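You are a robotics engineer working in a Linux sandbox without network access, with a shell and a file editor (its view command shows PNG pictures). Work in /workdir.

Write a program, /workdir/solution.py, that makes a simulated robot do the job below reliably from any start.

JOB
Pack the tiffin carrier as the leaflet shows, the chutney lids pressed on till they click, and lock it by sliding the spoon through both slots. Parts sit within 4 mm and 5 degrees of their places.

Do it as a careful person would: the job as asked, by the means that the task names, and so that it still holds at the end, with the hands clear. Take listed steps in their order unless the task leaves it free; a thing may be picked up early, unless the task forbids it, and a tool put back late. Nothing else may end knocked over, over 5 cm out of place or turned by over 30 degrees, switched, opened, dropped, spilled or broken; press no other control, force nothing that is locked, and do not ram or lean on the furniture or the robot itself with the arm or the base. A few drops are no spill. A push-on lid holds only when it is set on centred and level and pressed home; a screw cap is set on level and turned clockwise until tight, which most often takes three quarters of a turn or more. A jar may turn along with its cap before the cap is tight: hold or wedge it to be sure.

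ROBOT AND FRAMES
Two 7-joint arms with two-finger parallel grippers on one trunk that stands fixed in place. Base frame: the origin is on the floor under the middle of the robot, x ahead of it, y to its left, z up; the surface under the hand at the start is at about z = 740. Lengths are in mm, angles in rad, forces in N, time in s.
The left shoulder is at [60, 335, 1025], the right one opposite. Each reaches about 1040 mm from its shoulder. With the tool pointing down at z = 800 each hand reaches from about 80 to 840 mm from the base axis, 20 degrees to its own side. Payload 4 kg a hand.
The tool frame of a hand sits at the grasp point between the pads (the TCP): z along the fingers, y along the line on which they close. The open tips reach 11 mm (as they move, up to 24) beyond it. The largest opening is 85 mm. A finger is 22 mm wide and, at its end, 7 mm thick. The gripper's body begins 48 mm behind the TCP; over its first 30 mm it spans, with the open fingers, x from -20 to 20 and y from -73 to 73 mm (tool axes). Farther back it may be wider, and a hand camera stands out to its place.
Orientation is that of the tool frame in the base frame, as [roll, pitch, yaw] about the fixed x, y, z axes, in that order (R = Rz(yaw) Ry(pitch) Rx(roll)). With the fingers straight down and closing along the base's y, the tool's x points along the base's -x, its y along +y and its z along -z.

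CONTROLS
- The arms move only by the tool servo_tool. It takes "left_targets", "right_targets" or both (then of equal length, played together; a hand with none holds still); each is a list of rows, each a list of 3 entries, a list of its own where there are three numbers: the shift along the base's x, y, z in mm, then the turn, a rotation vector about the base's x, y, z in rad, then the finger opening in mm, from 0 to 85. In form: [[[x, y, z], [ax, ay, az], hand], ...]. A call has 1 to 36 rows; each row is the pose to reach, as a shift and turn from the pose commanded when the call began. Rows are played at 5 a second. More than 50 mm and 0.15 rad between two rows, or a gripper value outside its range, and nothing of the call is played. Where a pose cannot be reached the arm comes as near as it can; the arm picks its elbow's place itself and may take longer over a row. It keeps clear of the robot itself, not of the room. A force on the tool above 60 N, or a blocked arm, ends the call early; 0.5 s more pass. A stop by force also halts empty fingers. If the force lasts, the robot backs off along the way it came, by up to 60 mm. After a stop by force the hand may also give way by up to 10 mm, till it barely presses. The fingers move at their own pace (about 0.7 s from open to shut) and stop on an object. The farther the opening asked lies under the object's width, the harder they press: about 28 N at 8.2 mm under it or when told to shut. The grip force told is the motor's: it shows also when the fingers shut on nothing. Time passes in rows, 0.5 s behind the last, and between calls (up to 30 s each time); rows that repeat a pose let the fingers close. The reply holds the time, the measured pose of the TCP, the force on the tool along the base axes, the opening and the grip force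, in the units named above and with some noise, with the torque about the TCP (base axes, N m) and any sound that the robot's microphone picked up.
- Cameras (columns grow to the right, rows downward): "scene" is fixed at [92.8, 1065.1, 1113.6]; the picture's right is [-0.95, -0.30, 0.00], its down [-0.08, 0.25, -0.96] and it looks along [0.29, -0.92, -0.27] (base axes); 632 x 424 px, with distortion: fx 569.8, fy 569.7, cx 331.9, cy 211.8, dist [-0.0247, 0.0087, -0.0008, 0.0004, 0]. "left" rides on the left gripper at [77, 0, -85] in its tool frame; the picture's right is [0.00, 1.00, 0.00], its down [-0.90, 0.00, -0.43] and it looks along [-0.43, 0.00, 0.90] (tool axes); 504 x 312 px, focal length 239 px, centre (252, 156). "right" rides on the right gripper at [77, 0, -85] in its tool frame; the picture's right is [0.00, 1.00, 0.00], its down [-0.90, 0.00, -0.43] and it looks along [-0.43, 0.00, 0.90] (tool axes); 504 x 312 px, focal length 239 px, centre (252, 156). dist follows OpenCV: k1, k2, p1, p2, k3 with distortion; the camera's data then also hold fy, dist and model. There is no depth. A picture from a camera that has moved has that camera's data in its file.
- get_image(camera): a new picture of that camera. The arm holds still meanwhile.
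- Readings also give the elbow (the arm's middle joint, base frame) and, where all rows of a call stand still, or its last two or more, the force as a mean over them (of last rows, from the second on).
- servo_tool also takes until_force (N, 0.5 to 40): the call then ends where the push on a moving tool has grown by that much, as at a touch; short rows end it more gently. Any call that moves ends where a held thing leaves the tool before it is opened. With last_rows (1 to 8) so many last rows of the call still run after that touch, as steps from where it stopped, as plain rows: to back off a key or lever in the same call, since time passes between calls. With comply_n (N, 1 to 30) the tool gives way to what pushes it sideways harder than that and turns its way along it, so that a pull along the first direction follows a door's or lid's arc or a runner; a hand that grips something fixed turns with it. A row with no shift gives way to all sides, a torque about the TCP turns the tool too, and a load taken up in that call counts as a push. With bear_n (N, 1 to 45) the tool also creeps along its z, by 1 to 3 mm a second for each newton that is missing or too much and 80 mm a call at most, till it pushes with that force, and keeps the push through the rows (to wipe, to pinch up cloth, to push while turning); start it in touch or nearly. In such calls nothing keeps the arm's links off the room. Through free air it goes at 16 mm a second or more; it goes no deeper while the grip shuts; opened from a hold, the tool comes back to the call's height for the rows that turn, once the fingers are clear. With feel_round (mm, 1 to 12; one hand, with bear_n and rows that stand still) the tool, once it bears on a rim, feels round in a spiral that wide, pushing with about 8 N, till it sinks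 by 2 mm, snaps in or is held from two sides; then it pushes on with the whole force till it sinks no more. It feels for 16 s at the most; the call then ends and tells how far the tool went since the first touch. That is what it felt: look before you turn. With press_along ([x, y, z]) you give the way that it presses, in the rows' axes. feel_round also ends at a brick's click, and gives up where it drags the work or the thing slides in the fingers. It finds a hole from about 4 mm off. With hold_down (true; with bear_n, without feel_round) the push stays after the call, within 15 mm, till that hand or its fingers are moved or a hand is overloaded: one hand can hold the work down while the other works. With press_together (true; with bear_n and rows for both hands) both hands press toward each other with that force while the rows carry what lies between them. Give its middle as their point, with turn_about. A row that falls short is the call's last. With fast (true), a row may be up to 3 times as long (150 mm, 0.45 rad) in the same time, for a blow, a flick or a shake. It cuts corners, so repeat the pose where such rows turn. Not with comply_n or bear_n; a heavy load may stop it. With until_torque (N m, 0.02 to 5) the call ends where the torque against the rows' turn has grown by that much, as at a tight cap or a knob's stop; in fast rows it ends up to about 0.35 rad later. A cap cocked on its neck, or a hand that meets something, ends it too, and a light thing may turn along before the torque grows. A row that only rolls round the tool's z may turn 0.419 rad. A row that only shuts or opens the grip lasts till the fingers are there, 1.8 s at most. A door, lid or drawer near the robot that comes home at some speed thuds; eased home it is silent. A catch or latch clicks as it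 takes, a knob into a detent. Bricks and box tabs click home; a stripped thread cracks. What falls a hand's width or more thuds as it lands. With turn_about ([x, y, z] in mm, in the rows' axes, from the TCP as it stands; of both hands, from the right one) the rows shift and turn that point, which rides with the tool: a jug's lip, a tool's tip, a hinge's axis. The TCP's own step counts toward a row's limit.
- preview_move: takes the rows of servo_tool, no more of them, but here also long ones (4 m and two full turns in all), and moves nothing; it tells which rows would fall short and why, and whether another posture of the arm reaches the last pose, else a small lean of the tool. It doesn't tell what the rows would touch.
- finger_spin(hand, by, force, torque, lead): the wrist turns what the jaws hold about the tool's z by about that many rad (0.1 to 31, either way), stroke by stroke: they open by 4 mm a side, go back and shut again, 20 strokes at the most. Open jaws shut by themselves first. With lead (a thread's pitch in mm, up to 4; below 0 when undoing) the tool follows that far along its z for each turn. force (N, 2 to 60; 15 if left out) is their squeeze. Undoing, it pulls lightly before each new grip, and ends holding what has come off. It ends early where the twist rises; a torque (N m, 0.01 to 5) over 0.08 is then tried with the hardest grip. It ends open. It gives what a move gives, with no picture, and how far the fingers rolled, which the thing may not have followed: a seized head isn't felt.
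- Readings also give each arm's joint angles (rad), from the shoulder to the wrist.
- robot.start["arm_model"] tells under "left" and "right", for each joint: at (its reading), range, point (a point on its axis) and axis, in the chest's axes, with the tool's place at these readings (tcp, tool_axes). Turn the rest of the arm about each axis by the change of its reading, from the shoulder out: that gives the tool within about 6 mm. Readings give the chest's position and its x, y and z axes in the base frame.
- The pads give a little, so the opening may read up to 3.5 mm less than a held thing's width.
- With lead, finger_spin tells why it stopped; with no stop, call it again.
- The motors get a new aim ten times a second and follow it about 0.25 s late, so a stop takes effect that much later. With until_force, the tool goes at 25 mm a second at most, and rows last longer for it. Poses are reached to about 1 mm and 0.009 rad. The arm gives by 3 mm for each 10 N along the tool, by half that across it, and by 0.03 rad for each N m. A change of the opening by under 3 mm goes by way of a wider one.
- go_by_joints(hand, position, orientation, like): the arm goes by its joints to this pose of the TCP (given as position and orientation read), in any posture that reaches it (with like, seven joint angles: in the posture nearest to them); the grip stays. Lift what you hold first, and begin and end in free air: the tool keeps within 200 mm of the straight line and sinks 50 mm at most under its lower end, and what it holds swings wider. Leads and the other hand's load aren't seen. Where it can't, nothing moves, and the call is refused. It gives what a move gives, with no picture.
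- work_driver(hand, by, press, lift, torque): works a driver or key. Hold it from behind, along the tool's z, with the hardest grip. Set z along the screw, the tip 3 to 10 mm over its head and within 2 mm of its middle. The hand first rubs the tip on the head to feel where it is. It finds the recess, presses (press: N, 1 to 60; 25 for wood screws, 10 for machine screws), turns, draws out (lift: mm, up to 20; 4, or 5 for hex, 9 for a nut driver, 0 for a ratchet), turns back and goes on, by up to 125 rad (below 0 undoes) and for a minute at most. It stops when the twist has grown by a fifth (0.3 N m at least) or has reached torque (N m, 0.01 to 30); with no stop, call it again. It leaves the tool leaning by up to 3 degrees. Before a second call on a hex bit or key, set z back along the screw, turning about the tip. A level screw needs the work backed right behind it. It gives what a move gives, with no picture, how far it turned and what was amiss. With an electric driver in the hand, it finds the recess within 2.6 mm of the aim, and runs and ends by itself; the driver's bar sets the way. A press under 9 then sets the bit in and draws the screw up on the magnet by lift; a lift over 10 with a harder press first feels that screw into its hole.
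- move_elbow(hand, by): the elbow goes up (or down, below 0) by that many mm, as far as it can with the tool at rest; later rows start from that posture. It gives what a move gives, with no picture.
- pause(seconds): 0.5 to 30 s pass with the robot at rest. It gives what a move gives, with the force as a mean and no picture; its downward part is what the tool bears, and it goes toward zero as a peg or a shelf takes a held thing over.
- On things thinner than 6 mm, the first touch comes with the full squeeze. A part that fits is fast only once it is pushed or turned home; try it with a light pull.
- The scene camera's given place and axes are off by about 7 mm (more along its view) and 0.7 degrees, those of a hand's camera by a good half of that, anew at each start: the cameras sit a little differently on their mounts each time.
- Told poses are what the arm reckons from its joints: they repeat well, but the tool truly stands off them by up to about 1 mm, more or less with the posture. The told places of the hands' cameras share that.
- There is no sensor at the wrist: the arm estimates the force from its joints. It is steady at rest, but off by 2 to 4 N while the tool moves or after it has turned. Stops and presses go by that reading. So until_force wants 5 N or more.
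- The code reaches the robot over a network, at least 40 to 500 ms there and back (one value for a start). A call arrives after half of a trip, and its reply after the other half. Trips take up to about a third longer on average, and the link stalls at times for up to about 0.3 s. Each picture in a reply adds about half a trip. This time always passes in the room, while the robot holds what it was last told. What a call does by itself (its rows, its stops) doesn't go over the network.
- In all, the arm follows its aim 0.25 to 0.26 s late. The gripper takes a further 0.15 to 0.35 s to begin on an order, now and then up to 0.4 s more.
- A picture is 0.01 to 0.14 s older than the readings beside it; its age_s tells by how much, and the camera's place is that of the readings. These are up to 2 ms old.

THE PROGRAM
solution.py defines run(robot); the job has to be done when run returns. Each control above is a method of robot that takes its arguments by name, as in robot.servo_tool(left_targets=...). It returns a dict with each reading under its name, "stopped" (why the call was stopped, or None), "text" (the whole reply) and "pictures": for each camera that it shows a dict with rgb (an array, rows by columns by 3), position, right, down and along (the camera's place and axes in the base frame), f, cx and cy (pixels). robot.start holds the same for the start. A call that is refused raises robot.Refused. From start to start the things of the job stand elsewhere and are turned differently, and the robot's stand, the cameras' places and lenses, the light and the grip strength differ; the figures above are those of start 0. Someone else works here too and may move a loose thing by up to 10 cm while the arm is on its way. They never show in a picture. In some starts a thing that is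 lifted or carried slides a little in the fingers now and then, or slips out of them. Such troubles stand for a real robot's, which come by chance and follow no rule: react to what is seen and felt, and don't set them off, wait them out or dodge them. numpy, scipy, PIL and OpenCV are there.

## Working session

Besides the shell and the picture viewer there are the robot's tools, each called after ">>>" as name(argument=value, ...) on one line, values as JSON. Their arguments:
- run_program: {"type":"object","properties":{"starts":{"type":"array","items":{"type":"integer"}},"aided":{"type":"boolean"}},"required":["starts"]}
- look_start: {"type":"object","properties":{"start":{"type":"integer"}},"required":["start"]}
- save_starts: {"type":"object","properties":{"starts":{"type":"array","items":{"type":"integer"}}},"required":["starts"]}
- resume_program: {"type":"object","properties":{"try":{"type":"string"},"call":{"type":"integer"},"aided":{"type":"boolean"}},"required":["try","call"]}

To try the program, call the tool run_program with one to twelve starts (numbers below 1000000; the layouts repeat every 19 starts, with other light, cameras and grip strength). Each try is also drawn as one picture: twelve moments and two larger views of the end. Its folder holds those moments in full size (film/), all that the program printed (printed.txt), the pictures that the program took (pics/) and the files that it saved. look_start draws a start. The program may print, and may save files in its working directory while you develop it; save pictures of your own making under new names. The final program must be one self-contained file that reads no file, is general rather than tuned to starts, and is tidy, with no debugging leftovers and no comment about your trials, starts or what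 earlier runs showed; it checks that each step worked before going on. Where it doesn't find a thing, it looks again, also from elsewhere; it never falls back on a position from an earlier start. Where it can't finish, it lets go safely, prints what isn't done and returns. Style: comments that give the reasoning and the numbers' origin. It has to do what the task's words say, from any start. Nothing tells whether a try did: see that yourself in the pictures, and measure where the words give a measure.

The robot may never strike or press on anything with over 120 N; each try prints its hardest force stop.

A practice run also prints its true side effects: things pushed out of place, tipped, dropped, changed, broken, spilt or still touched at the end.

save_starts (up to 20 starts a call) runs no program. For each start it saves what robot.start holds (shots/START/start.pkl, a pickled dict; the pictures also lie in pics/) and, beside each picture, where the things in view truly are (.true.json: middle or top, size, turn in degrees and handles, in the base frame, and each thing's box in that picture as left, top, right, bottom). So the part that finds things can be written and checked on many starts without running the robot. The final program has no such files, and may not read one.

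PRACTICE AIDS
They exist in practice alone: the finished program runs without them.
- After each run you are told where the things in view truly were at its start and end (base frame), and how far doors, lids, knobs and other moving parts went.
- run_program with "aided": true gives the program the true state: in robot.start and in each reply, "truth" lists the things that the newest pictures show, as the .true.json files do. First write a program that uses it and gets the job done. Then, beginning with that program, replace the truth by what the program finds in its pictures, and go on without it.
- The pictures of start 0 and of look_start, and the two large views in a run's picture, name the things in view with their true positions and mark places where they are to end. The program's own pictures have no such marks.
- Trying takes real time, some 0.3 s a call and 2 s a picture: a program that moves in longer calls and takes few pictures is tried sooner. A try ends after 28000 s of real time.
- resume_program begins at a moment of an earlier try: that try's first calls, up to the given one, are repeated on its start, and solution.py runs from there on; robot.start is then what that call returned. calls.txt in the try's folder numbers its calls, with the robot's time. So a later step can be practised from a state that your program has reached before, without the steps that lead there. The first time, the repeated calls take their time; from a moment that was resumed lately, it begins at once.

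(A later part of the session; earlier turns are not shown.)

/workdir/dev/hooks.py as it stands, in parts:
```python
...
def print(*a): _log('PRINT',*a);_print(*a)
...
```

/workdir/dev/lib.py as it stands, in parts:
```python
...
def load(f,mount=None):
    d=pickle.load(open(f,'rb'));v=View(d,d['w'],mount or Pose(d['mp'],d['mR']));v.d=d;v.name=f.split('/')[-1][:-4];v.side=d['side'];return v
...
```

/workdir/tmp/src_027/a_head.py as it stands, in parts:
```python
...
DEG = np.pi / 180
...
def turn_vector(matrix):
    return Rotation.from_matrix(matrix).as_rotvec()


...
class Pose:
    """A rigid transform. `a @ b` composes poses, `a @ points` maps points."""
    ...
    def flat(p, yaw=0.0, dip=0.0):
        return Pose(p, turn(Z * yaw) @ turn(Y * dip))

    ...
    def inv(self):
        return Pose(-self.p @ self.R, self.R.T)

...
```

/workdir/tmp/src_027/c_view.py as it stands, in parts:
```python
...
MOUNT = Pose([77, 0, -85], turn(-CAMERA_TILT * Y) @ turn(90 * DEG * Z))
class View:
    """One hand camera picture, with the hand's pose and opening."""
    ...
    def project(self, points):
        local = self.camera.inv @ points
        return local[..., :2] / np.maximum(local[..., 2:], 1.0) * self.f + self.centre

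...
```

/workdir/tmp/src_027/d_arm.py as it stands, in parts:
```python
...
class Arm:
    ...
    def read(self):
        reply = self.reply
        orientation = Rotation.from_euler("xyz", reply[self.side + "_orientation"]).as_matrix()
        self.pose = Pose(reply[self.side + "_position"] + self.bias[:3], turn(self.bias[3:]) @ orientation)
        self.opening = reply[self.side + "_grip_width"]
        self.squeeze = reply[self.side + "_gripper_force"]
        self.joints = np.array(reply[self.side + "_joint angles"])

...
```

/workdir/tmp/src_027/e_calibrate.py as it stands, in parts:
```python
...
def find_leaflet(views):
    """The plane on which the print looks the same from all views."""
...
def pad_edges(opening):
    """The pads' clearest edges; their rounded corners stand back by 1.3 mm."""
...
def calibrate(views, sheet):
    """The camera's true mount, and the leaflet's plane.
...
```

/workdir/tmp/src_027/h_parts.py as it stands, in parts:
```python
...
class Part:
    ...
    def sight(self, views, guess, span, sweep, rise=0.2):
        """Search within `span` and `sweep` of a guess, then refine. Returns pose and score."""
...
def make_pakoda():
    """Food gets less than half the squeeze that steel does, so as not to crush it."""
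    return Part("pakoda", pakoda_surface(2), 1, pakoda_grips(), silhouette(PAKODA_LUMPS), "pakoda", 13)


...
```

>>> run_program(starts=[1000,1001,1002,1003,1004,1005,1006,1007,1008,1009,1010,1011])

```text
start 1000: the program ran to its end; ended at 2001 s after 1119 calls; force stops 0; side effects: none; picture: runs/027_start1000/film.png
truly, at the start (base frame, mm): tiffin frame middle [401.0, 154.0, 845.0], turned 0.0 degrees; red-banded tin middle [524.0, 370.0, 772.0], turned -90.0 degrees; yellow-banded tin middle [374.0, 540.0, 772.0], turned -90.0 degrees; green-banded tin middle [374.0, 370.0, 772.0], turned -90.0 degrees; fried pakoda middle [294.0, 210.0, 752.0], turned -78.0 degrees; fried pakoda middle [549.0, 132.0, 752.0], turned 106.0 degrees; fried pakoda middle [284.0, -245.0, 752.0], turned 102.0 degrees; fried pakoda middle [378.0, -45.0, 756.0], turned 138.0 degrees; fried pakoda middle [562.0, 213.0, 752.0], turned 22.0 degrees; fried pakoda middle [270.0, -169.0, 752.0], turned -11.0 degrees; hard-boiled egg middle [727.0, -189.0, 760.0], turned 81.0 degrees; hard-boiled egg middle [275.0, -58.0, 760.0], turned -40.0 degrees; mint chutney pot middle [466.0, -30.0, 760.0], turned -173.0 degrees; tomato chutney pot middle [392.0, -311.0, 756.0], turned -22.0 degrees; tiffin lid middle [524.0, 540.0, 755.0], turned -90.0 degrees; locking spoon middle [551.0, -94.0, 757.0], turned -90.0 degrees
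truly, at the end (base frame, mm): tiffin frame middle [401.0, 154.0, 845.0], turned 0.0 degrees; red-banded tin middle [401.0, 154.0, 774.0], turned -180.0 degrees; yellow-banded tin middle [401.0, 154.0, 826.0], turned 180.0 degrees; green-banded tin middle [400.0, 153.0, 878.0], turned 180.0 degrees; tiffin lid middle [400.0, 153.0, 913.0], turned 179.0 degrees; locking spoon middle [382.0, 154.0, 925.0], turned -180.0 degrees; folded yellow t-shirt middle [483.0, -559.0, 770.0], turned -89.0 degrees; folded yellow t-shirt middle [487.0, -555.0, 750.0], turned -91.0 degrees; red tray middle [449.0, 455.0, 746.0], turned -90.0 degrees
the pakoda slipped out of the fingers
the fingers did not close on the pakoda
no egg is to be seen

start 1001: the program ran to its end; ended at 872 s after 398 calls; force stops 0; side effects: none; picture: runs/027_start1001/film.png
truly, at the start (base frame, mm): tiffin frame middle [412.0, 180.0, 845.0], turned -91.0 degrees; red-banded tin middle [514.0, 372.0, 772.0], turned -88.0 degrees; yellow-banded tin middle [358.0, 537.0, 772.0], turned -88.0 degrees; green-banded tin middle [364.0, 367.0, 772.0], turned -88.0 degrees; fried pakoda middle [575.0, 154.0, 752.0], turned 171.0 degrees; fried pakoda middle [392.0, 24.0, 756.0], turned -19.0 degrees; fried pakoda middle [465.0, -198.0, 756.0], turned 46.0 degrees; fried pakoda middle [384.0, -356.0, 752.0], turned -35.0 degrees; fried pakoda middle [294.0, 103.0, 752.0], turned -136.0 degrees; fried pakoda middle [679.0, -181.0, 752.0], turned -161.0 degrees; hard-boiled egg middle [456.0, 32.0, 764.0], turned 100.0 degrees; hard-boiled egg middle [620.0, -295.0, 760.0], turned 17.0 degrees; mint chutney pot middle [273.0, -5.0, 756.0], turned 28.0 degrees; tomato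 chutney pot middle [392.0, -136.0, 760.0], turned 70.0 degrees; tiffin lid middle [508.0, 542.0, 755.0], turned -88.0 degrees; locking spoon middle [551.0, -93.0, 757.0], turned -90.0 degrees
truly, at the end (base frame, mm): tiffin frame middle [412.0, 180.0, 845.0], turned -91.0 degrees; red-banded tin middle [412.0, 179.0, 774.0], turned -91.0 degrees; yellow-banded tin middle [358.0, 537.0, 772.0], turned -88.0 degrees; green-banded tin middle [364.0, 367.0, 772.0], turned -88.0 degrees; fried pakoda middle [575.0, 154.0, 752.0], turned 171.0 degrees; fried pakoda middle [392.0, 24.0, 756.0], turned -19.0 degrees; fried pakoda middle [465.0, -198.0, 756.0], turned 46.0 degrees; fried pakoda middle [363.0, -49.0, 756.0], turned -91.0 degrees; fried pakoda middle [296.0, 100.0, 752.0], turned -130.0 degrees; fried pakoda middle [679.0, -181.0, 752.0], turned -161.0 degrees; hard-boiled egg middle [456.0, 32.0, 764.0], turned 100.0 degrees; hard-boiled egg middle [620.0, -295.0, 760.0], turned 17.0 degrees; mint chutney pot middle [273.0, -5.0, 756.0], turned 28.0 degrees; tomato chutney pot middle [392.0, -136.0, 760.0], turned 70.0 degrees; tiffin lid middle [508.0, 542.0, 755.0], turned -88.0 degrees; locking spoon middle [551.0, -93.0, 757.0], turned -90.0 degrees
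the fingers did not close on the pakoda
the pakoda slipped out of the fingers
the pakoda slipped out of the fingers
the fingers did not close on the pakoda
the pakoda is not where it was
the fingers did not close on the pakoda
Not done: pakodas in it, yellow tin on it, eggs in it, green tin on it, chutney pots in it, lid on the green pot, lid on the red pot, tiffin lid on top, spoon through the slots, spoon pushed home

start 1002: the program ran to its end; ended at 1701 s after 991 calls; force stops 0; side effects: none; picture: runs/027_start1002/film.png
truly, at the start (base frame, mm): tiffin frame middle [455.0, 216.0, 845.0], turned -87.0 degrees; red-banded tin middle [498.0, 410.0, 772.0], turned -90.0 degrees; yellow-banded tin middle [347.0, 580.0, 772.0], turned -90.0 degrees; green-banded tin middle [348.0, 410.0, 772.0], turned -90.0 degrees; fried pakoda middle [567.0, 269.0, 752.0], turned -87.0 degrees; fried pakoda middle [443.0, -263.0, 752.0], turned 173.0 degrees; fried pakoda middle [272.0, 29.0, 752.0], turned -140.0 degrees; fried pakoda middle [625.0, -105.0, 752.0], turned -100.0 degrees; fried pakoda middle [403.0, 7.0, 756.0], turned 178.0 degrees; fried pakoda middle [401.0, -142.0, 756.0], turned 102.0 degrees; hard-boiled egg middle [345.0, -142.0, 764.0], turned -90.0 degrees; hard-boiled egg middle [350.0, -258.0, 760.0], turned 130.0 degrees; mint chutney pot middle [317.0, 165.0, 756.0], turned 129.0 degrees; tomato chutney pot middle [407.0, -70.0, 760.0], turned 65.0 degrees; tiffin lid middle [497.0, 580.0, 755.0], turned -90.0 degrees; locking spoon middle [551.0, -44.0, 757.0], turned -90.0 degrees
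truly, at the end (base frame, mm): tiffin frame middle [456.0, 217.0, 845.0], turned -86.0 degrees; red-banded tin middle [455.0, 217.0, 774.0], turned -87.0 degrees; yellow-banded tin middle [456.0, 219.0, 826.0], turned -86.0 degrees; green-banded tin middle [457.0, 218.0, 878.0], turned -86.0 degrees; tiffin lid middle [457.0, 216.0, 913.0], turned -86.0 degrees; locking spoon middle [457.0, 188.0, 932.0], turned -85.0 degrees; folded yellow t-shirt middle [483.0, -509.0, 770.0], turned -89.0 degrees; red tray middle [422.0, 495.0, 746.0], turned -90.0 degrees; folded yellow t-shirt middle [487.0, -505.0, 750.0], turned -91.0 degrees

start 1003: the program ran to its end; ended at 2081 s after 1062 calls; force stops 0; side effects: none; picture: runs/027_start1003/film.png
truly, at the start (base frame, mm): tiffin frame middle [527.0, 162.0, 845.0], turned -87.0 degrees; red-banded tin middle [574.0, 370.0, 772.0], turned -90.0 degrees; yellow-banded tin middle [424.0, 540.0, 772.0], turned -90.0 degrees; green-banded tin middle [424.0, 370.0, 772.0], turned -90.0 degrees; fried pakoda middle [366.0, 221.0, 752.0], turned -2.0 degrees; fried pakoda middle [331.0, -188.0, 752.0], turned 117.0 degrees; fried pakoda middle [469.0, -203.0, 756.0], turned 46.0 degrees; fried pakoda middle [737.0, -181.0, 752.0], turned 125.0 degrees; fried pakoda middle [453.0, -43.0, 756.0], turned 178.0 degrees; fried pakoda middle [351.0, -308.0, 752.0], turned -145.0 degrees; hard-boiled egg middle [384.0, 21.0, 764.0], turned -146.0 degrees; hard-boiled egg middle [539.0, -312.0, 760.0], turned 13.0 degrees; mint chutney pot middle [339.0, 104.0, 756.0], turned 14.0 degrees; tomato chutney pot middle [485.0, 28.0, 760.0], turned 23.0 degrees; tiffin lid middle [574.0, 540.0,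 755.0], turned -90.0 degrees; locking spoon middle [601.0, -94.0, 757.0], turned -90.0 degrees
truly, at the end (base frame, mm): tiffin frame middle [527.0, 162.0, 845.0], turned -87.0 degrees; red-banded tin middle [528.0, 163.0, 774.0], turned -86.0 degrees; yellow-banded tin middle [526.0, 162.0, 826.0], turned -86.0 degrees; green-banded tin middle [526.0, 160.0, 878.0], turned -87.0 degrees; tiffin lid middle [527.0, 162.0, 913.0], turned -87.0 degrees; locking spoon middle [528.0, 143.0, 925.0], turned -87.0 degrees; folded yellow t-shirt middle [533.0, -559.0, 770.0], turned -89.0 degrees; red tray middle [499.0, 455.0, 746.0], turned -90.0 degrees; folded yellow t-shirt middle [537.0, -555.0, 750.0], turned -91.0 degrees

start 1004: the program ran to its end; ended at 1908 s after 1039 calls; force stops 0; side effects: none; picture: runs/027_start1004/film.png
truly, at the start (base frame, mm): tiffin frame middle [357.0, 70.0, 845.0], turned 78.0 degrees; red-banded tin middle [474.0, 270.0, 772.0], turned -90.0 degrees; yellow-banded tin middle [324.0, 440.0, 772.0], turned -90.0 degrees; green-banded tin middle [324.0, 270.0, 772.0], turned -90.0 degrees; fried pakoda middle [226.0, 65.0, 752.0], turned 173.0 degrees; fried pakoda middle [232.0, 5.0, 752.0], turned -25.0 degrees; fried pakoda middle [589.0, -215.0, 752.0], turned -44.0 degrees; fried pakoda middle [500.0, 129.0, 752.0], turned -122.0 degrees; fried pakoda middle [378.0, -393.0, 752.0], turned 125.0 degrees; fried pakoda middle [469.0, -406.0, 752.0], turned 10.0 degrees; hard-boiled egg middle [254.0, -390.0, 760.0], turned -152.0 degrees; hard-boiled egg middle [366.0, -102.0, 764.0], turned 158.0 degrees; mint chutney pot middle [437.0, -85.0, 760.0], turned -90.0 degrees; tomato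 chutney pot middle [360.0, -174.0, 760.0], turned 115.0 degrees; tiffin lid middle [474.0, 440.0, 755.0], turned -90.0 degrees; locking spoon middle [501.0, -193.0, 757.0], turned -90.0 degrees
truly, at the end (base frame, mm): tiffin frame middle [357.0, 70.0, 845.0], turned 78.0 degrees; red-banded tin middle [357.0, 70.0, 774.0], turned -103.0 degrees; yellow-banded tin middle [357.0, 71.0, 826.0], turned -103.0 degrees; green-banded tin middle [358.0, 69.0, 878.0], turned -101.0 degrees; tiffin lid middle [358.0, 70.0, 913.0], turned -102.0 degrees; locking spoon middle [354.0, 50.0, 925.0], turned -103.0 degrees; folded yellow t-shirt middle [434.0, -659.0, 770.0], turned -89.0 degrees; folded yellow t-shirt middle [437.0, -655.0, 750.0], turned -91.0 degrees; red tray middle [399.0, 355.0, 746.0], turned -90.0 degrees

start 1005: the program ran to its end; ended at 2979 s after 1580 calls; force stops 0; side effects: none; picture: runs/027_start1005/film.png
truly, at the start (base frame, mm): tiffin frame middle [479.0, 153.0, 845.0], turned -85.0 degrees; red-banded tin middle [524.0, 375.0, 772.0], turned -89.0 degrees; yellow-banded tin middle [372.0, 543.0, 772.0], turned -89.0 degrees; green-banded tin middle [374.0, 373.0, 772.0], turned -89.0 degrees; fried pakoda middle [347.0, 157.0, 752.0], turned -153.0 degrees; fried pakoda middle [460.0, 27.0, 756.0], turned -132.0 degrees; fried pakoda middle [261.0, 73.0, 752.0], turned -49.0 degrees; fried pakoda middle [392.0, -131.0, 756.0], turned 142.0 degrees; fried pakoda middle [403.0, -43.0, 756.0], turned 178.0 degrees; fried pakoda middle [608.0, -64.0, 752.0], turned 97.0 degrees; hard-boiled egg middle [314.0, -310.0, 760.0], turned 134.0 degrees; hard-boiled egg middle [488.0, -295.0, 760.0],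 turned 40.0 degrees; mint chutney pot middle [403.0, -292.0, 756.0], turned -139.0 degrees; tomato chutney pot middle [331.0, 233.0, 756.0], turned 143.0 degrees; tiffin lid middle [522.0, 545.0, 755.0], turned -89.0 degrees; locking spoon middle [551.0, -93.0, 757.0], turned -90.0 degrees
truly, at the end (base frame, mm): tiffin frame middle [479.0, 154.0, 845.0], turned -85.0 degrees; red-banded tin middle [480.0, 154.0, 774.0], turned -85.0 degrees; yellow-banded tin middle [479.0, 153.0, 826.0], turned -86.0 degrees; green-banded tin middle [479.0, 155.0, 878.0], turned -85.0 degrees; tiffin lid middle [480.0, 154.0, 913.0], turned -85.0 degrees; locking spoon middle [480.0, 133.0, 925.0], turned -85.0 degrees; folded yellow t-shirt middle [483.0, -559.0, 770.0], turned -89.0 degrees; folded yellow t-shirt middle [487.0, -555.0, 750.0], turned -91.0 degrees; red tray middle [448.0, 459.0, 746.0], turned -89.0 degrees
the red tin slipped out of the fingers
the pakoda is not where it was
the left arm has wound itself up

start 1006: the program ran to its end; ended at 1784 s after 920 calls; force stops 0; side effects: none; picture: runs/027_start1006/film.png
truly, at the start (base frame, mm): tiffin frame middle [490.0, 54.0, 845.0], turned -93.0 degrees; red-banded tin middle [568.0, 270.0, 772.0], turned -89.0 degrees; yellow-banded tin middle [416.0, 438.0, 772.0], turned -89.0 degrees; green-banded tin middle [418.0, 268.0, 772.0], turned -89.0 degrees; fried pakoda middle [378.0, 99.0, 752.0], turned -177.0 degrees; fried pakoda middle [314.0, -268.0, 752.0], turned 87.0 degrees; fried pakoda middle [631.0, -442.0, 752.0], turned -139.0 degrees; fried pakoda middle [370.0, 13.0, 752.0], turned 19.0 degrees; fried pakoda middle [453.0, -143.0, 756.0], turned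 178.0 degrees; fried pakoda middle [633.0, 2.0, 752.0], turned 39.0 degrees; hard-boiled egg middle [473.0, -301.0, 764.0], turned 101.0 degrees; hard-boiled egg middle [464.0, -465.0, 760.0], turned 150.0 degrees; mint chutney pot middle [471.0, -209.0, 760.0], turned 158.0 degrees; tomato chutney pot middle [670.0, -190.0, 756.0], turned 89.0 degrees; tiffin lid middle [566.0, 440.0, 755.0], turned -89.0 degrees; locking spoon middle [601.0, -193.0, 757.0], turned -90.0 degrees
truly, at the end (base frame, mm): tiffin frame middle [490.0, 54.0, 845.0], turned -93.0 degrees; red-banded tin middle [490.0, 53.0, 774.0], turned -93.0 degrees; yellow-banded tin middle [491.0, 54.0, 826.0], turned -93.0 degrees; green-banded tin middle [490.0, 54.0, 878.0], turned -94.0 degrees; tiffin lid middle [490.0, 54.0, 913.0], turned -93.0 degrees; locking spoon middle [487.0, 35.0, 925.0], turned -93.0 degrees; folded yellow t-shirt middle [534.0, -659.0, 770.0], turned -89.0 degrees; folded yellow t-shirt middle [537.0, -655.0, 750.0], turned -91.0 degrees; red tray middle [492.0, 354.0, 746.0], turned -89.0 degrees

start 1007: the program ran to its end; ended at 2566 s after 1165 calls; force stops 0; side effects: none; picture: runs/027_start1007/film.png
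truly, at the start (base frame, mm): tiffin frame middle [383.0, 121.0, 845.0], turned 9.0 degrees; red-banded tin middle [474.0, 320.0, 772.0], turned -90.0 degrees; yellow-banded tin middle [324.0, 490.0, 772.0], turned -90.0 degrees; green-banded tin middle [324.0, 320.0, 772.0], turned -90.0 degrees; fried pakoda middle [249.0, 191.0, 752.0], turned -59.0 degrees; fried pakoda middle [219.0, -120.0, 752.0], turned 81.0 degrees; fried pakoda middle [570.0, -154.0, 752.0], turned -3.0 degrees; fried pakoda middle [313.0, -73.0, 756.0], turned 120.0 degrees; fried pakoda middle [257.0, 85.0, 752.0], turned 91.0 degrees; fried pakoda middle [271.0, -16.0, 756.0], turned -101.0 degrees; hard-boiled egg middle [526.0, -372.0, 760.0], turned 33.0 degrees; hard-boiled egg middle [247.0, -362.0, 760.0], turned -73.0 degrees; mint chutney pot middle [433.0, -24.0, 760.0], turned -147.0 degrees; tomato chutney pot middle [437.0, -107.0, 760.0], turned -90.0 degrees; tiffin lid middle [474.0, 490.0, 755.0], turned -90.0 degrees; locking spoon middle [501.0, -144.0, 757.0], turned -90.0 degrees
truly, at the end (base frame, mm): tiffin frame middle [383.0, 121.0, 845.0], turned 9.0 degrees; red-banded tin middle [384.0, 120.0, 774.0], turned -170.0 degrees; yellow-banded tin middle [384.0, 121.0, 826.0], turned -170.0 degrees; green-banded tin middle [382.0, 121.0, 878.0], turned -170.0 degrees; tiffin lid middle [383.0, 120.0, 913.0], turned -170.0 degrees; locking spoon middle [364.0, 118.0, 925.0], turned -170.0 degrees; folded yellow t-shirt middle [433.0, -609.0, 770.0], turned -89.0 degrees; folded yellow t-shirt middle [437.0, -605.0, 750.0], turned -91.0 degrees; red tray middle [399.0, 405.0, 746.0], turned -90.0 degrees
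the right arm has wound itself up
the right hand did not get there: it fell short

start 1008: the program ran to its end; ended at 1754 s after 1011 calls; force stops 0; side effects: none; picture: runs/027_start1008/film.png
truly, at the start (base frame, mm): tiffin frame middle [488.0, 157.0, 845.0], turned -94.0 degrees; red-banded tin middle [524.0, 370.0, 772.0], turned -90.0 degrees; yellow-banded tin middle [374.0, 540.0, 772.0], turned -90.0 degrees; green-banded tin middle [374.0, 370.0, 772.0], turned -90.0 degrees; fried pakoda middle [341.0, 17.0, 756.0], turned -90.0 degrees; fried pakoda middle [399.0, -298.0, 752.0], turned 21.0 degrees; fried pakoda middle [277.0, 68.0, 752.0], turned 155.0 degrees; fried pakoda middle [369.0, -135.0, 756.0], turned -8.0 degrees; fried pakoda middle [312.0, 133.0, 752.0], turned 143.0 degrees; fried pakoda middle [274.0, -111.0, 752.0], turned -172.0 degrees; hard-boiled egg middle [416.0, -61.0, 764.0], turned -61.0 degrees; hard-boiled egg middle [667.0, -259.0, 760.0], turned 170.0 degrees; mint chutney pot middle [613.0, -131.0, 756.0], turned -123.0 degrees; tomato chutney pot middle [419.0, 17.0, 760.0], turned 115.0 degrees; tiffin lid middle [524.0, 540.0, 755.0], turned -90.0 degrees; locking spoon middle [551.0, -94.0, 757.0], turned -90.0 degrees
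truly, at the end (base frame, mm): tiffin frame middle [488.0, 157.0, 845.0], turned -94.0 degrees; red-banded tin middle [489.0, 158.0, 774.0], turned -94.0 degrees; yellow-banded tin middle [489.0, 156.0, 826.0], turned -93.0 degrees; green-banded tin middle [488.0, 158.0, 878.0], turned -93.0 degrees; tiffin lid middle [489.0, 157.0, 913.0], turned -93.0 degrees; locking spoon middle [488.0, 138.0, 925.0], turned -94.0 degrees; folded yellow t-shirt middle [483.0, -559.0, 770.0], turned -89.0 degrees; folded yellow t-shirt middle [487.0, -555.0, 750.0], turned -91.0 degrees; red tray middle [449.0, 455.0, 746.0], turned -90.0 degrees

start 1009: the program ran to its end; ended at 1122 s after 500 calls; force stops 0; side effects: tiffin pakoda on the floor; picture: runs/027_start1009/film.png
truly, at the start (base frame, mm): tiffin frame middle [459.0, 270.0, 845.0], turned -90.0 degrees; red-banded tin middle [505.0, 463.0, 772.0], turned -89.0 degrees; yellow-banded tin middle [352.0, 631.0, 772.0], turned -89.0 degrees; green-banded tin middle [355.0, 461.0, 772.0], turned -89.0 degrees; fried pakoda middle [251.0, 144.0, 752.0], turned -54.0 degrees; fried pakoda middle [305.0, -199.0, 752.0], turned 94.0 degrees; fried pakoda middle [572.0, 281.0, 752.0], turned 157.0 degrees; fried pakoda middle [322.0, 324.0, 752.0], turned 113.0 degrees; fried pakoda middle [403.0, 57.0, 756.0], turned 178.0 degrees; fried pakoda middle [349.0, 7.0, 756.0], turned 155.0 degrees; hard-boiled egg middle [574.0, -172.0, 760.0], turned -166.0 degrees; hard-boiled egg middle [480.0, 43.0, 764.0], turned -137.0 degrees; mint chutney pot middle [273.0, 31.0, 756.0], turned -116.0 degrees; tomato chutney pot middle [308.0, 242.0, 756.0], turned 20.0 degrees; tiffin lid middle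 [502.0, 633.0, 755.0], turned -89.0 degrees; locking spoon middle [551.0, 6.0, 757.0], turned -90.0 degrees
truly, at the end (base frame, mm): tiffin frame middle [459.0, 270.0, 845.0], turned -90.0 degrees; red-banded tin middle [458.0, 271.0, 774.0], turned -89.0 degrees; yellow-banded tin middle [352.0, 631.0, 772.0], turned -89.0 degrees; green-banded tin middle [355.0, 461.0, 772.0], turned -89.0 degrees; fried pakoda middle [501.0, 272.0, 764.0], turned -2.0 degrees; fried pakoda middle [438.0, 234.0, 764.0], turned -118.0 degrees; fried pakoda middle [434.0, 306.0, 764.0], turned 128.0 degrees; fried pakoda middle [480.0, 234.0, 764.0], turned -59.0 degrees; fried pakoda middle [474.0, 308.0, 764.0], turned 61.0 degrees; hard-boiled egg middle [574.0, -172.0, 760.0], turned -166.0 degrees; hard-boiled egg middle [480.0, 43.0, 764.0], turned -137.0 degrees; mint chutney pot middle [273.0, 31.0, 756.0], turned -116.0 degrees; tomato chutney pot middle [308.0, 242.0, 756.0], turned 20.0 degrees; tiffin lid middle [502.0, 633.0, 755.0], turned -89.0 degrees; locking spoon middle [551.0, 6.0, 757.0], turned -90.0 degrees; green pot lid middle [425.0, -185.0, 745.0], turned 99.0 degrees
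the pakoda slipped out of the fingers
no pakoda is to be seen
no pakoda is to be seen
no pakoda is to be seen
no pakoda is to be seen
no pakoda is to be seen
no pakoda is to be seen
Not done: pakodas in it, yellow tin on it, eggs in it, green tin on it, chutney pots in it, lid on the green pot, lid on the red pot, tiffin lid on top, spoon through the slots, spoon pushed home

start 1010: the program ran to its end; ended at 2120 s after 1113 calls; force stops 0; side effects: none; picture: runs/027_start1010/film.png
truly, at the start (base frame, mm): tiffin frame middle [513.0, 226.0, 845.0], turned -101.0 degrees; red-banded tin middle [574.0, 420.0, 772.0], turned -90.0 degrees; yellow-banded tin middle [424.0, 590.0, 772.0], turned -90.0 degrees; green-banded tin middle [424.0, 420.0, 772.0], turned -90.0 degrees; fried pakoda middle [370.0, 259.0, 752.0], turned 160.0 degrees; fried pakoda middle [321.0, -115.0, 752.0], turned -12.0 degrees; fried pakoda middle [328.0, 52.0, 752.0], turned 143.0 degrees; fried pakoda middle [657.0, -38.0, 752.0], turned 22.0 degrees; fried pakoda middle [453.0, 7.0, 756.0], turned 178.0 degrees; fried pakoda middle [457.0, 78.0, 756.0], turned 155.0 degrees; hard-boiled egg middle [573.0, -263.0, 760.0], turned -128.0 degrees; hard-boiled egg middle [401.0, -135.0, 764.0], turned -102.0 degrees; mint chutney pot middle [368.0, 167.0, 756.0], turned 130.0 degrees; tomato chutney pot middle [537.0, -7.0, 760.0], turned -90.0 degrees; tiffin lid middle [574.0, 590.0, 755.0], turned -90.0 degrees; locking spoon middle [601.0, -44.0, 757.0], turned -90.0 degrees
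truly, at the end (base frame, mm): tiffin frame middle [513.0, 226.0, 845.0], turned -101.0 degrees; red-banded tin middle [513.0, 227.0, 774.0], turned -101.0 degrees; yellow-banded tin middle [512.0, 226.0, 826.0], turned -100.0 degrees; green-banded tin middle [513.0, 225.0, 878.0], turned -100.0 degrees; tiffin lid middle [512.0, 226.0, 913.0], turned -102.0 degrees; locking spoon middle [510.0, 208.0, 925.0], turned -102.0 degrees; folded yellow t-shirt middle [533.0, -509.0, 770.0], turned -89.0 degrees; red tray middle [499.0, 505.0, 746.0], turned -90.0 degrees; folded yellow t-shirt middle [537.0, -505.0, 750.0], turned -91.0 degrees
the pakoda slipped out of the fingers
the egg slipped out of the fingers
the tiffin lid slipped out of the fingers

start 1011: the program ran to its end; ended at 2157 s after 1047 calls; force stops 0; side effects: none; picture: runs/027_start1011/film.png
truly, at the start (base frame, mm): tiffin frame middle [420.0, 116.0, 845.0], turned -91.0 degrees; red-banded tin middle [470.0, 310.0, 772.0], turned -90.0 degrees; yellow-banded tin middle [319.0, 479.0, 772.0], turned -90.0 degrees; green-banded tin middle [320.0, 309.0, 772.0], turned -90.0 degrees; fried pakoda middle [223.0, 112.0, 752.0], turned 20.0 degrees; fried pakoda middle [369.0, -364.0, 752.0], turned -179.0 degrees; fried pakoda middle [235.0, 172.0, 752.0], turned 166.0 degrees; fried pakoda middle [541.0, 27.0, 752.0], turned -108.0 degrees; fried pakoda middle [280.0, 90.0, 752.0], turned -91.0 degrees; fried pakoda middle [578.0, -139.0, 752.0], turned -12.0 degrees; hard-boiled egg middle [229.0, -263.0, 760.0], turned -66.0 degrees; hard-boiled egg middle [445.0, -344.0, 760.0], turned -8.0 degrees; mint chutney pot middle [577.0, -214.0, 756.0], turned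 -55.0 degrees; tomato chutney pot middle [223.0, -107.0, 756.0], turned -163.0 degrees; tiffin lid middle [469.0, 480.0, 755.0], turned -90.0 degrees; locking spoon middle [501.0, -143.0, 757.0], turned -90.0 degrees
truly, at the end (base frame, mm): tiffin frame middle [420.0, 116.0, 845.0], turned -91.0 degrees; red-banded tin middle [421.0, 115.0, 774.0], turned -91.0 degrees; yellow-banded tin middle [421.0, 116.0, 826.0], turned -91.0 degrees; green-banded tin middle [420.0, 118.0, 878.0], turned -90.0 degrees; tiffin lid middle [420.0, 116.0, 913.0], turned -91.0 degrees; locking spoon middle [420.0, 97.0, 925.0], turned -91.0 degrees; folded yellow t-shirt middle [433.0, -609.0, 770.0], turned -89.0 degrees; folded yellow t-shirt middle [437.0, -605.0, 750.0], turned -91.0 degrees; red tray middle [395.0, 395.0, 746.0], turned -90.0 degrees
the left arm has wound itself up
```

```bash
cd /workdir && cat > dev/sheet2.py <<'E'
import sys,glob,cv2,numpy as np
run,sel=sys.argv[1],sys.argv[2];cols=int(sys.argv[3]) if len(sys.argv)>3 else 4;sc=float(sys.argv[4]) if len(sys.argv)>4 else 1;out=sys.argv[5] if len(sys.argv)>5 else 'a'
F=[f for f in sorted(glob.glob(f'/workdir/runs/{run}/pics/*.png'),key=lambda f:int(f.split('/')[-1].split('_')[0])) if '/000_' not in f]
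print(len(F));F=eval(sel);T=[]
for f in F:
    a=cv2.resize(cv2.imread(f),None,fx=sc,fy=sc,interpolation=cv2.INTER_AREA);cv2.putText(a,f.split('/')[-1][:-4],(3,14),0,.5,(255,0,255),2);T.append(a)
T+=[T[0]*0]*(-len(T)%cols)
cv2.imwrite(f'/workdir/tmp/{out}.png',np.vstack([np.hstack(T[i:i+cols]) for i in range(0,len(T),cols)]))
E
python dev/sheet2.py 027_start1002 'F[-20:]' 4 0.95 a; python dev/sheet2.py 027_start1001 'F[19:]' 9 0.44 b; tail -70 runs/027_start1002/calls.txt | tr '\n' ';' | cut -c1-1800
```

```text
154
72
922 1599.2 s pause;923 1599.3 s get_image;924 1600.5 s pause;925 1601.8 s servo_tool;926 1603.4 s servo_tool;927 1604.5 s pause;928 1604.5 s get_image;929 1605.7 s pause;930 1607.4 s servo_tool;931 1608.5 s pause;932 1608.6 s get_image;933 1609.7 s pause;934 1611.0 s servo_tool;935 1612.6 s servo_tool;936 1613.7 s pause;937 1613.8 s get_image;938 1614.9 s pause;939 1616.2 s servo_tool;940 1618.1 s servo_tool;941 1620.1 s servo_tool;942 1621.5 s servo_tool;943 1624.9 s servo_tool;944 1626.3 s servo_tool;945 1627.9 s servo_tool;946 1629.3 s servo_tool;947 1630.1 s servo_tool;948 1631.2 s pause;949 1631.3 s get_image;950 1633.4 s servo_tool;951 1634.6 s servo_tool;952 1636.0 s servo_tool;953 1639.2 s servo_tool;954 1641.0 s servo_tool;955 1642.6 s servo_tool;956 1644.0 s servo_tool;957 1645.3 s servo_tool;958 1646.9 s servo_tool;959 1648.4 s servo_tool;960 1649.8 s servo_tool;961 1651.2 s servo_tool;962 1652.9 s servo_tool;963 1654.4 s servo_tool;964 1656.9 s servo_tool;965 1658.9 s servo_tool;966 1661.0 s servo_tool;967 1662.4 s servo_tool;968 1664.4 s servo_tool;969 1665.8 s servo_tool;970 1666.6 s servo_tool;971 1667.8 s pause;972 1667.8 s get_image;973 1670.0 s servo_tool;974 1671.2 s servo_tool;975 1672.6 s servo_tool;976 1675.8 s servo_tool;977 1677.8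 s servo_tool;978 1679.1 s servo_tool;979 1680.3 s servo_tool;980 1682.5 s servo_tool;981 1683.9 s servo_tool;982 1685.9 s servo_tool;983 1687.3 s servo_tool;984 1688.1 s servo_tool;985 1689.1 s pause;986 1689.2 s get_image;987 1690.5 s pause;988 1692.7 s servo_tool;989 1697.1 s servo_tool;990 1698.0 s move_elbow;991 1700.6 s go_by_joints;
```

View /workdir/tmp/a.png

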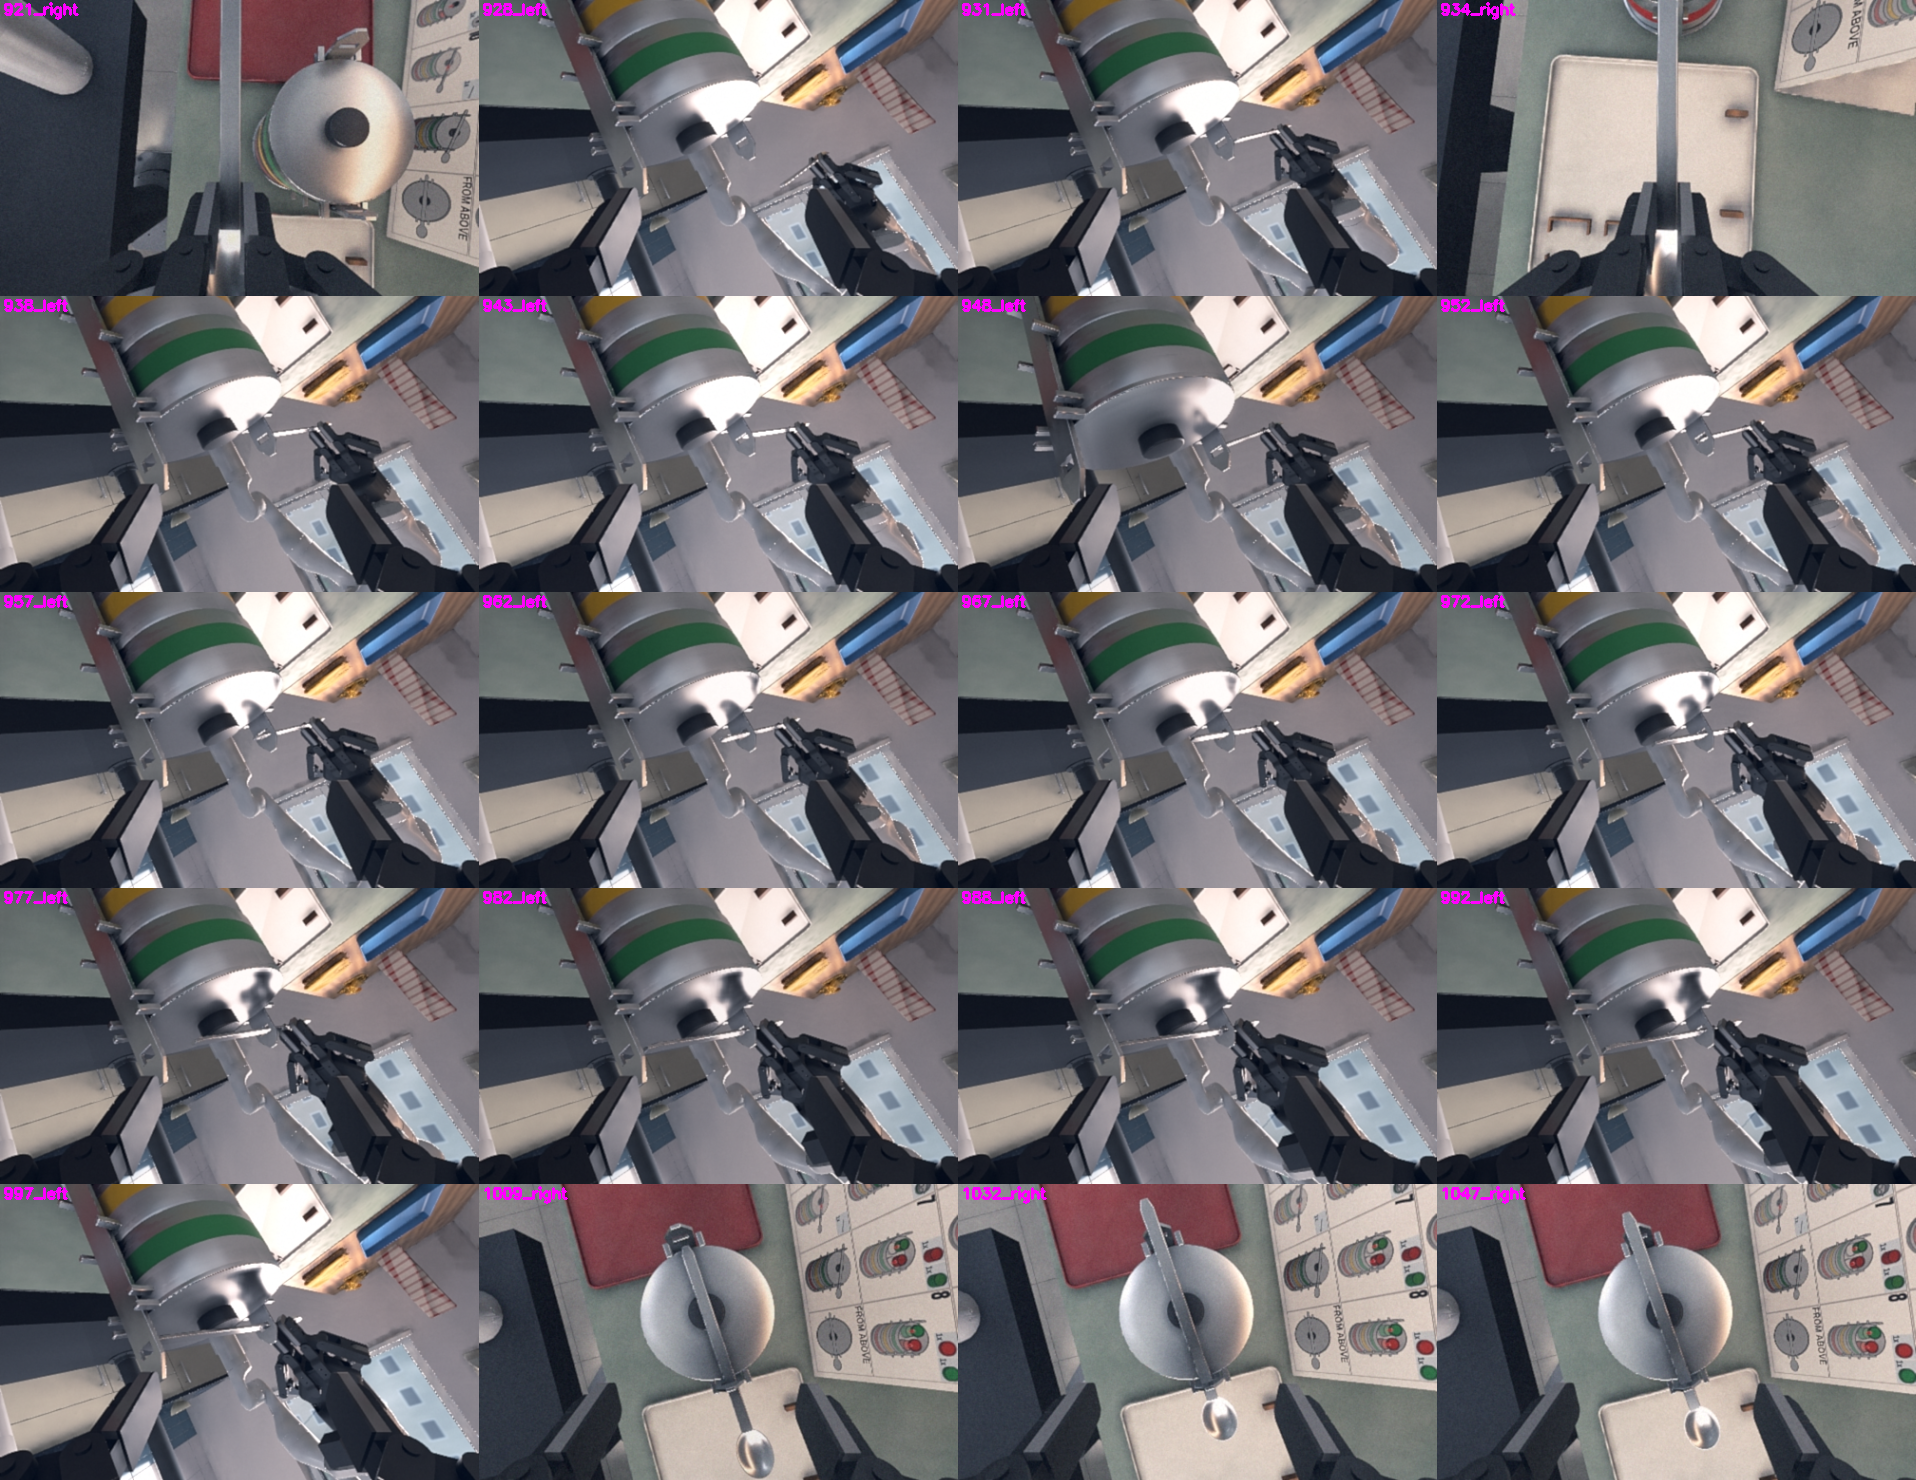

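View /workdir/tmp/b.png

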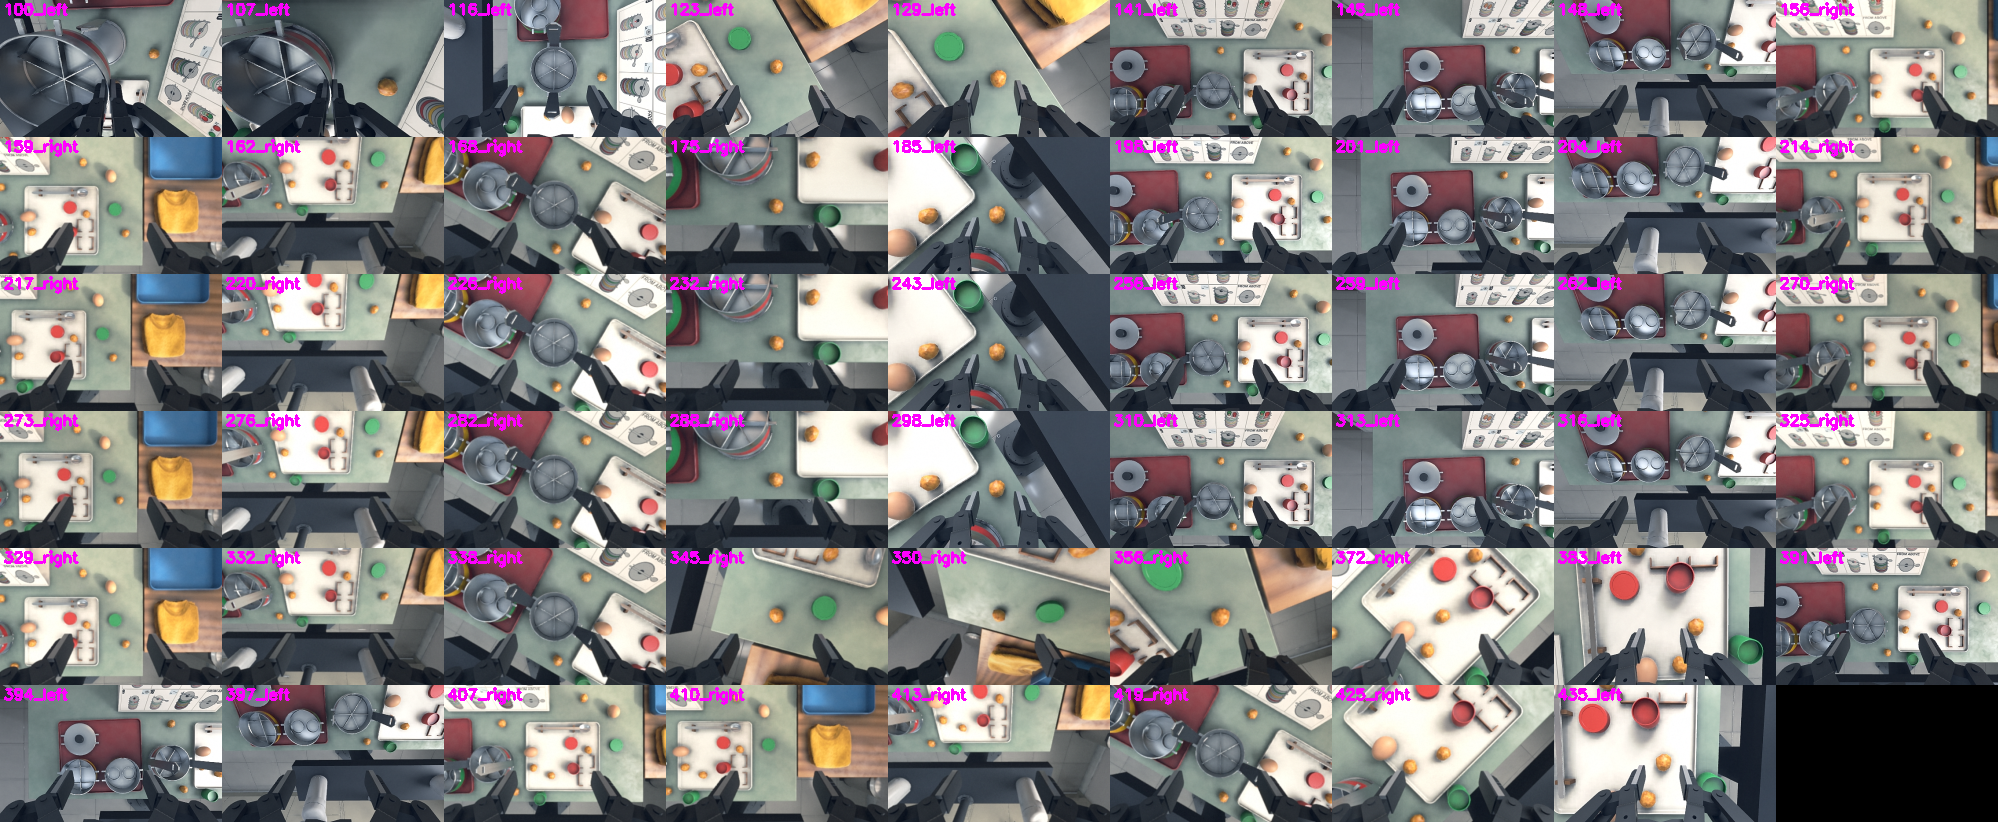

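```bash
cd /workdir && cat > dev/pv.py <<'E'
# views of a hook-free run
import glob,json,sys,time
for f in sorted(glob.glob('/workdir/src/*.py')): exec(compile(open(f).read(),f,'exec'))
np.set_printoptions(precision=1,suppress=True,linewidth=200)
def files(run): return [f for f in sorted(glob.glob(f'/workdir/runs/{run}/pics/*.png'),key=lambda f:int(f.split('/')[-1].split('_')[0])) if '/000_' not in f]
def view(f,mount=MOUNT,w=85.1):
    d=json.load(open(f[:-4]+'.json'));d['rgb']=cv2.imread(f)[...,::-1];v=View(d,w,mount);v.name=f.split('/')[-1][:-4];return v
def calib(run):
    F=files(run);V=[view(f) for f in F[:14]];M={}
    M['right'],sheet=calibrate(V[:7],find_leaflet(V[:4]));M['left'],sheet=calibrate(V[7:],sheet)
    return M,V,sheet
def pic(run,M,n,w=85.1):
    f=[f for f in files(run) if int(f.split('/')[-1].split('_')[0])==n][0];return view(f,M['left' if 'left' in f else 'right'],w)
E
cat > dev/t81.py <<'E'
exec(open('/workdir/dev/pv.py').read())
run='027_start1001';M,V,sheet=calib(run)
for k in M: d=MOUNT.inv@M[k];print(k,d.p,turn_vector(d.R)/DEG,M[k].p)
P=make_pakoda();T=[]
for n,w,p,yaw in ((123,85,(384,-356,740),-35),(129,45,(384,-356,740),-35),(175,85,(294,103,740),-136),(185,45,(294,103,740),-136),(425,85,(363,-49,744),-91),(435,45,(363,-49,744),-91)):
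    v=pic(run,M,n,w);q,s=P.sight([v],Pose.flat(p,yaw*DEG),14,0.0);print(v.name,q.p-p,'tool',(q.p-p)@v.tool.R,round(s,2),v.tool.p)
for v in (V[0],V[7],V[9],V[12]):
    a=cv2.resize(v.rgb[150:].astype(np.uint8),None,fx=3,fy=3,interpolation=cv2.INTER_CUBIC);a=(255*(a/255)**.6).astype(np.uint8)
    for x,y in v.project(v.tool@pad_edges(85.1)[:,0]): cv2.circle(a,(round(x*3+1),round((y-150)*3+1)),1,(255,0,0),-1)
    T.append(a[60:360])
cv2.imwrite('/workdir/tmp/a.png',np.vstack(T)[...,::-1])
E
time python dev/t81.py; python dev/sheet2.py 027_start1009 'F[20:44]' 6 0.6 b
```

```text
right [ 1.1  1.4 -0.4] [ 0.  -0.2 -0.1] [ 75.9   1.1 -86. ]
left [  0.1  -1.6 -16.8] [-0.4  0.4 -0.1] [ 85.7   0.1 -99.5]
123_left [ 2.8 -1.1 -0. ] tool [ 2.7 -0.4  1.3] 0.81 [ 355.3 -337.5  869.9]
129_left [ 3.3 -1.   0. ] tool [ 3.  -1.   1.3] 0.81 [ 378.9 -350.4  819.4]
175_right [-0.4 -0.2  0. ] tool [-0.3  0.2 -0.2] 0.78 [262.7 101.6 870.2]
185_left [ 1.1 -3.   0. ] tool [ 1.5 -2.8  0.6] 0.79 [301.2 110.7 819.6]
425_right [-1.1  1.3 -0. ] tool [-1.5 -0.2 -0.7] 0.75 [340.3 -24.4 873.8]
435_left [ 1.2 -1.3 -0. ] tool [ 1.2 -1.2  0.5] 0.79 [363.5 -38.1 825.8]
93
real	0m7.339s
user	0m7.198s
sys	0m0.855s
```

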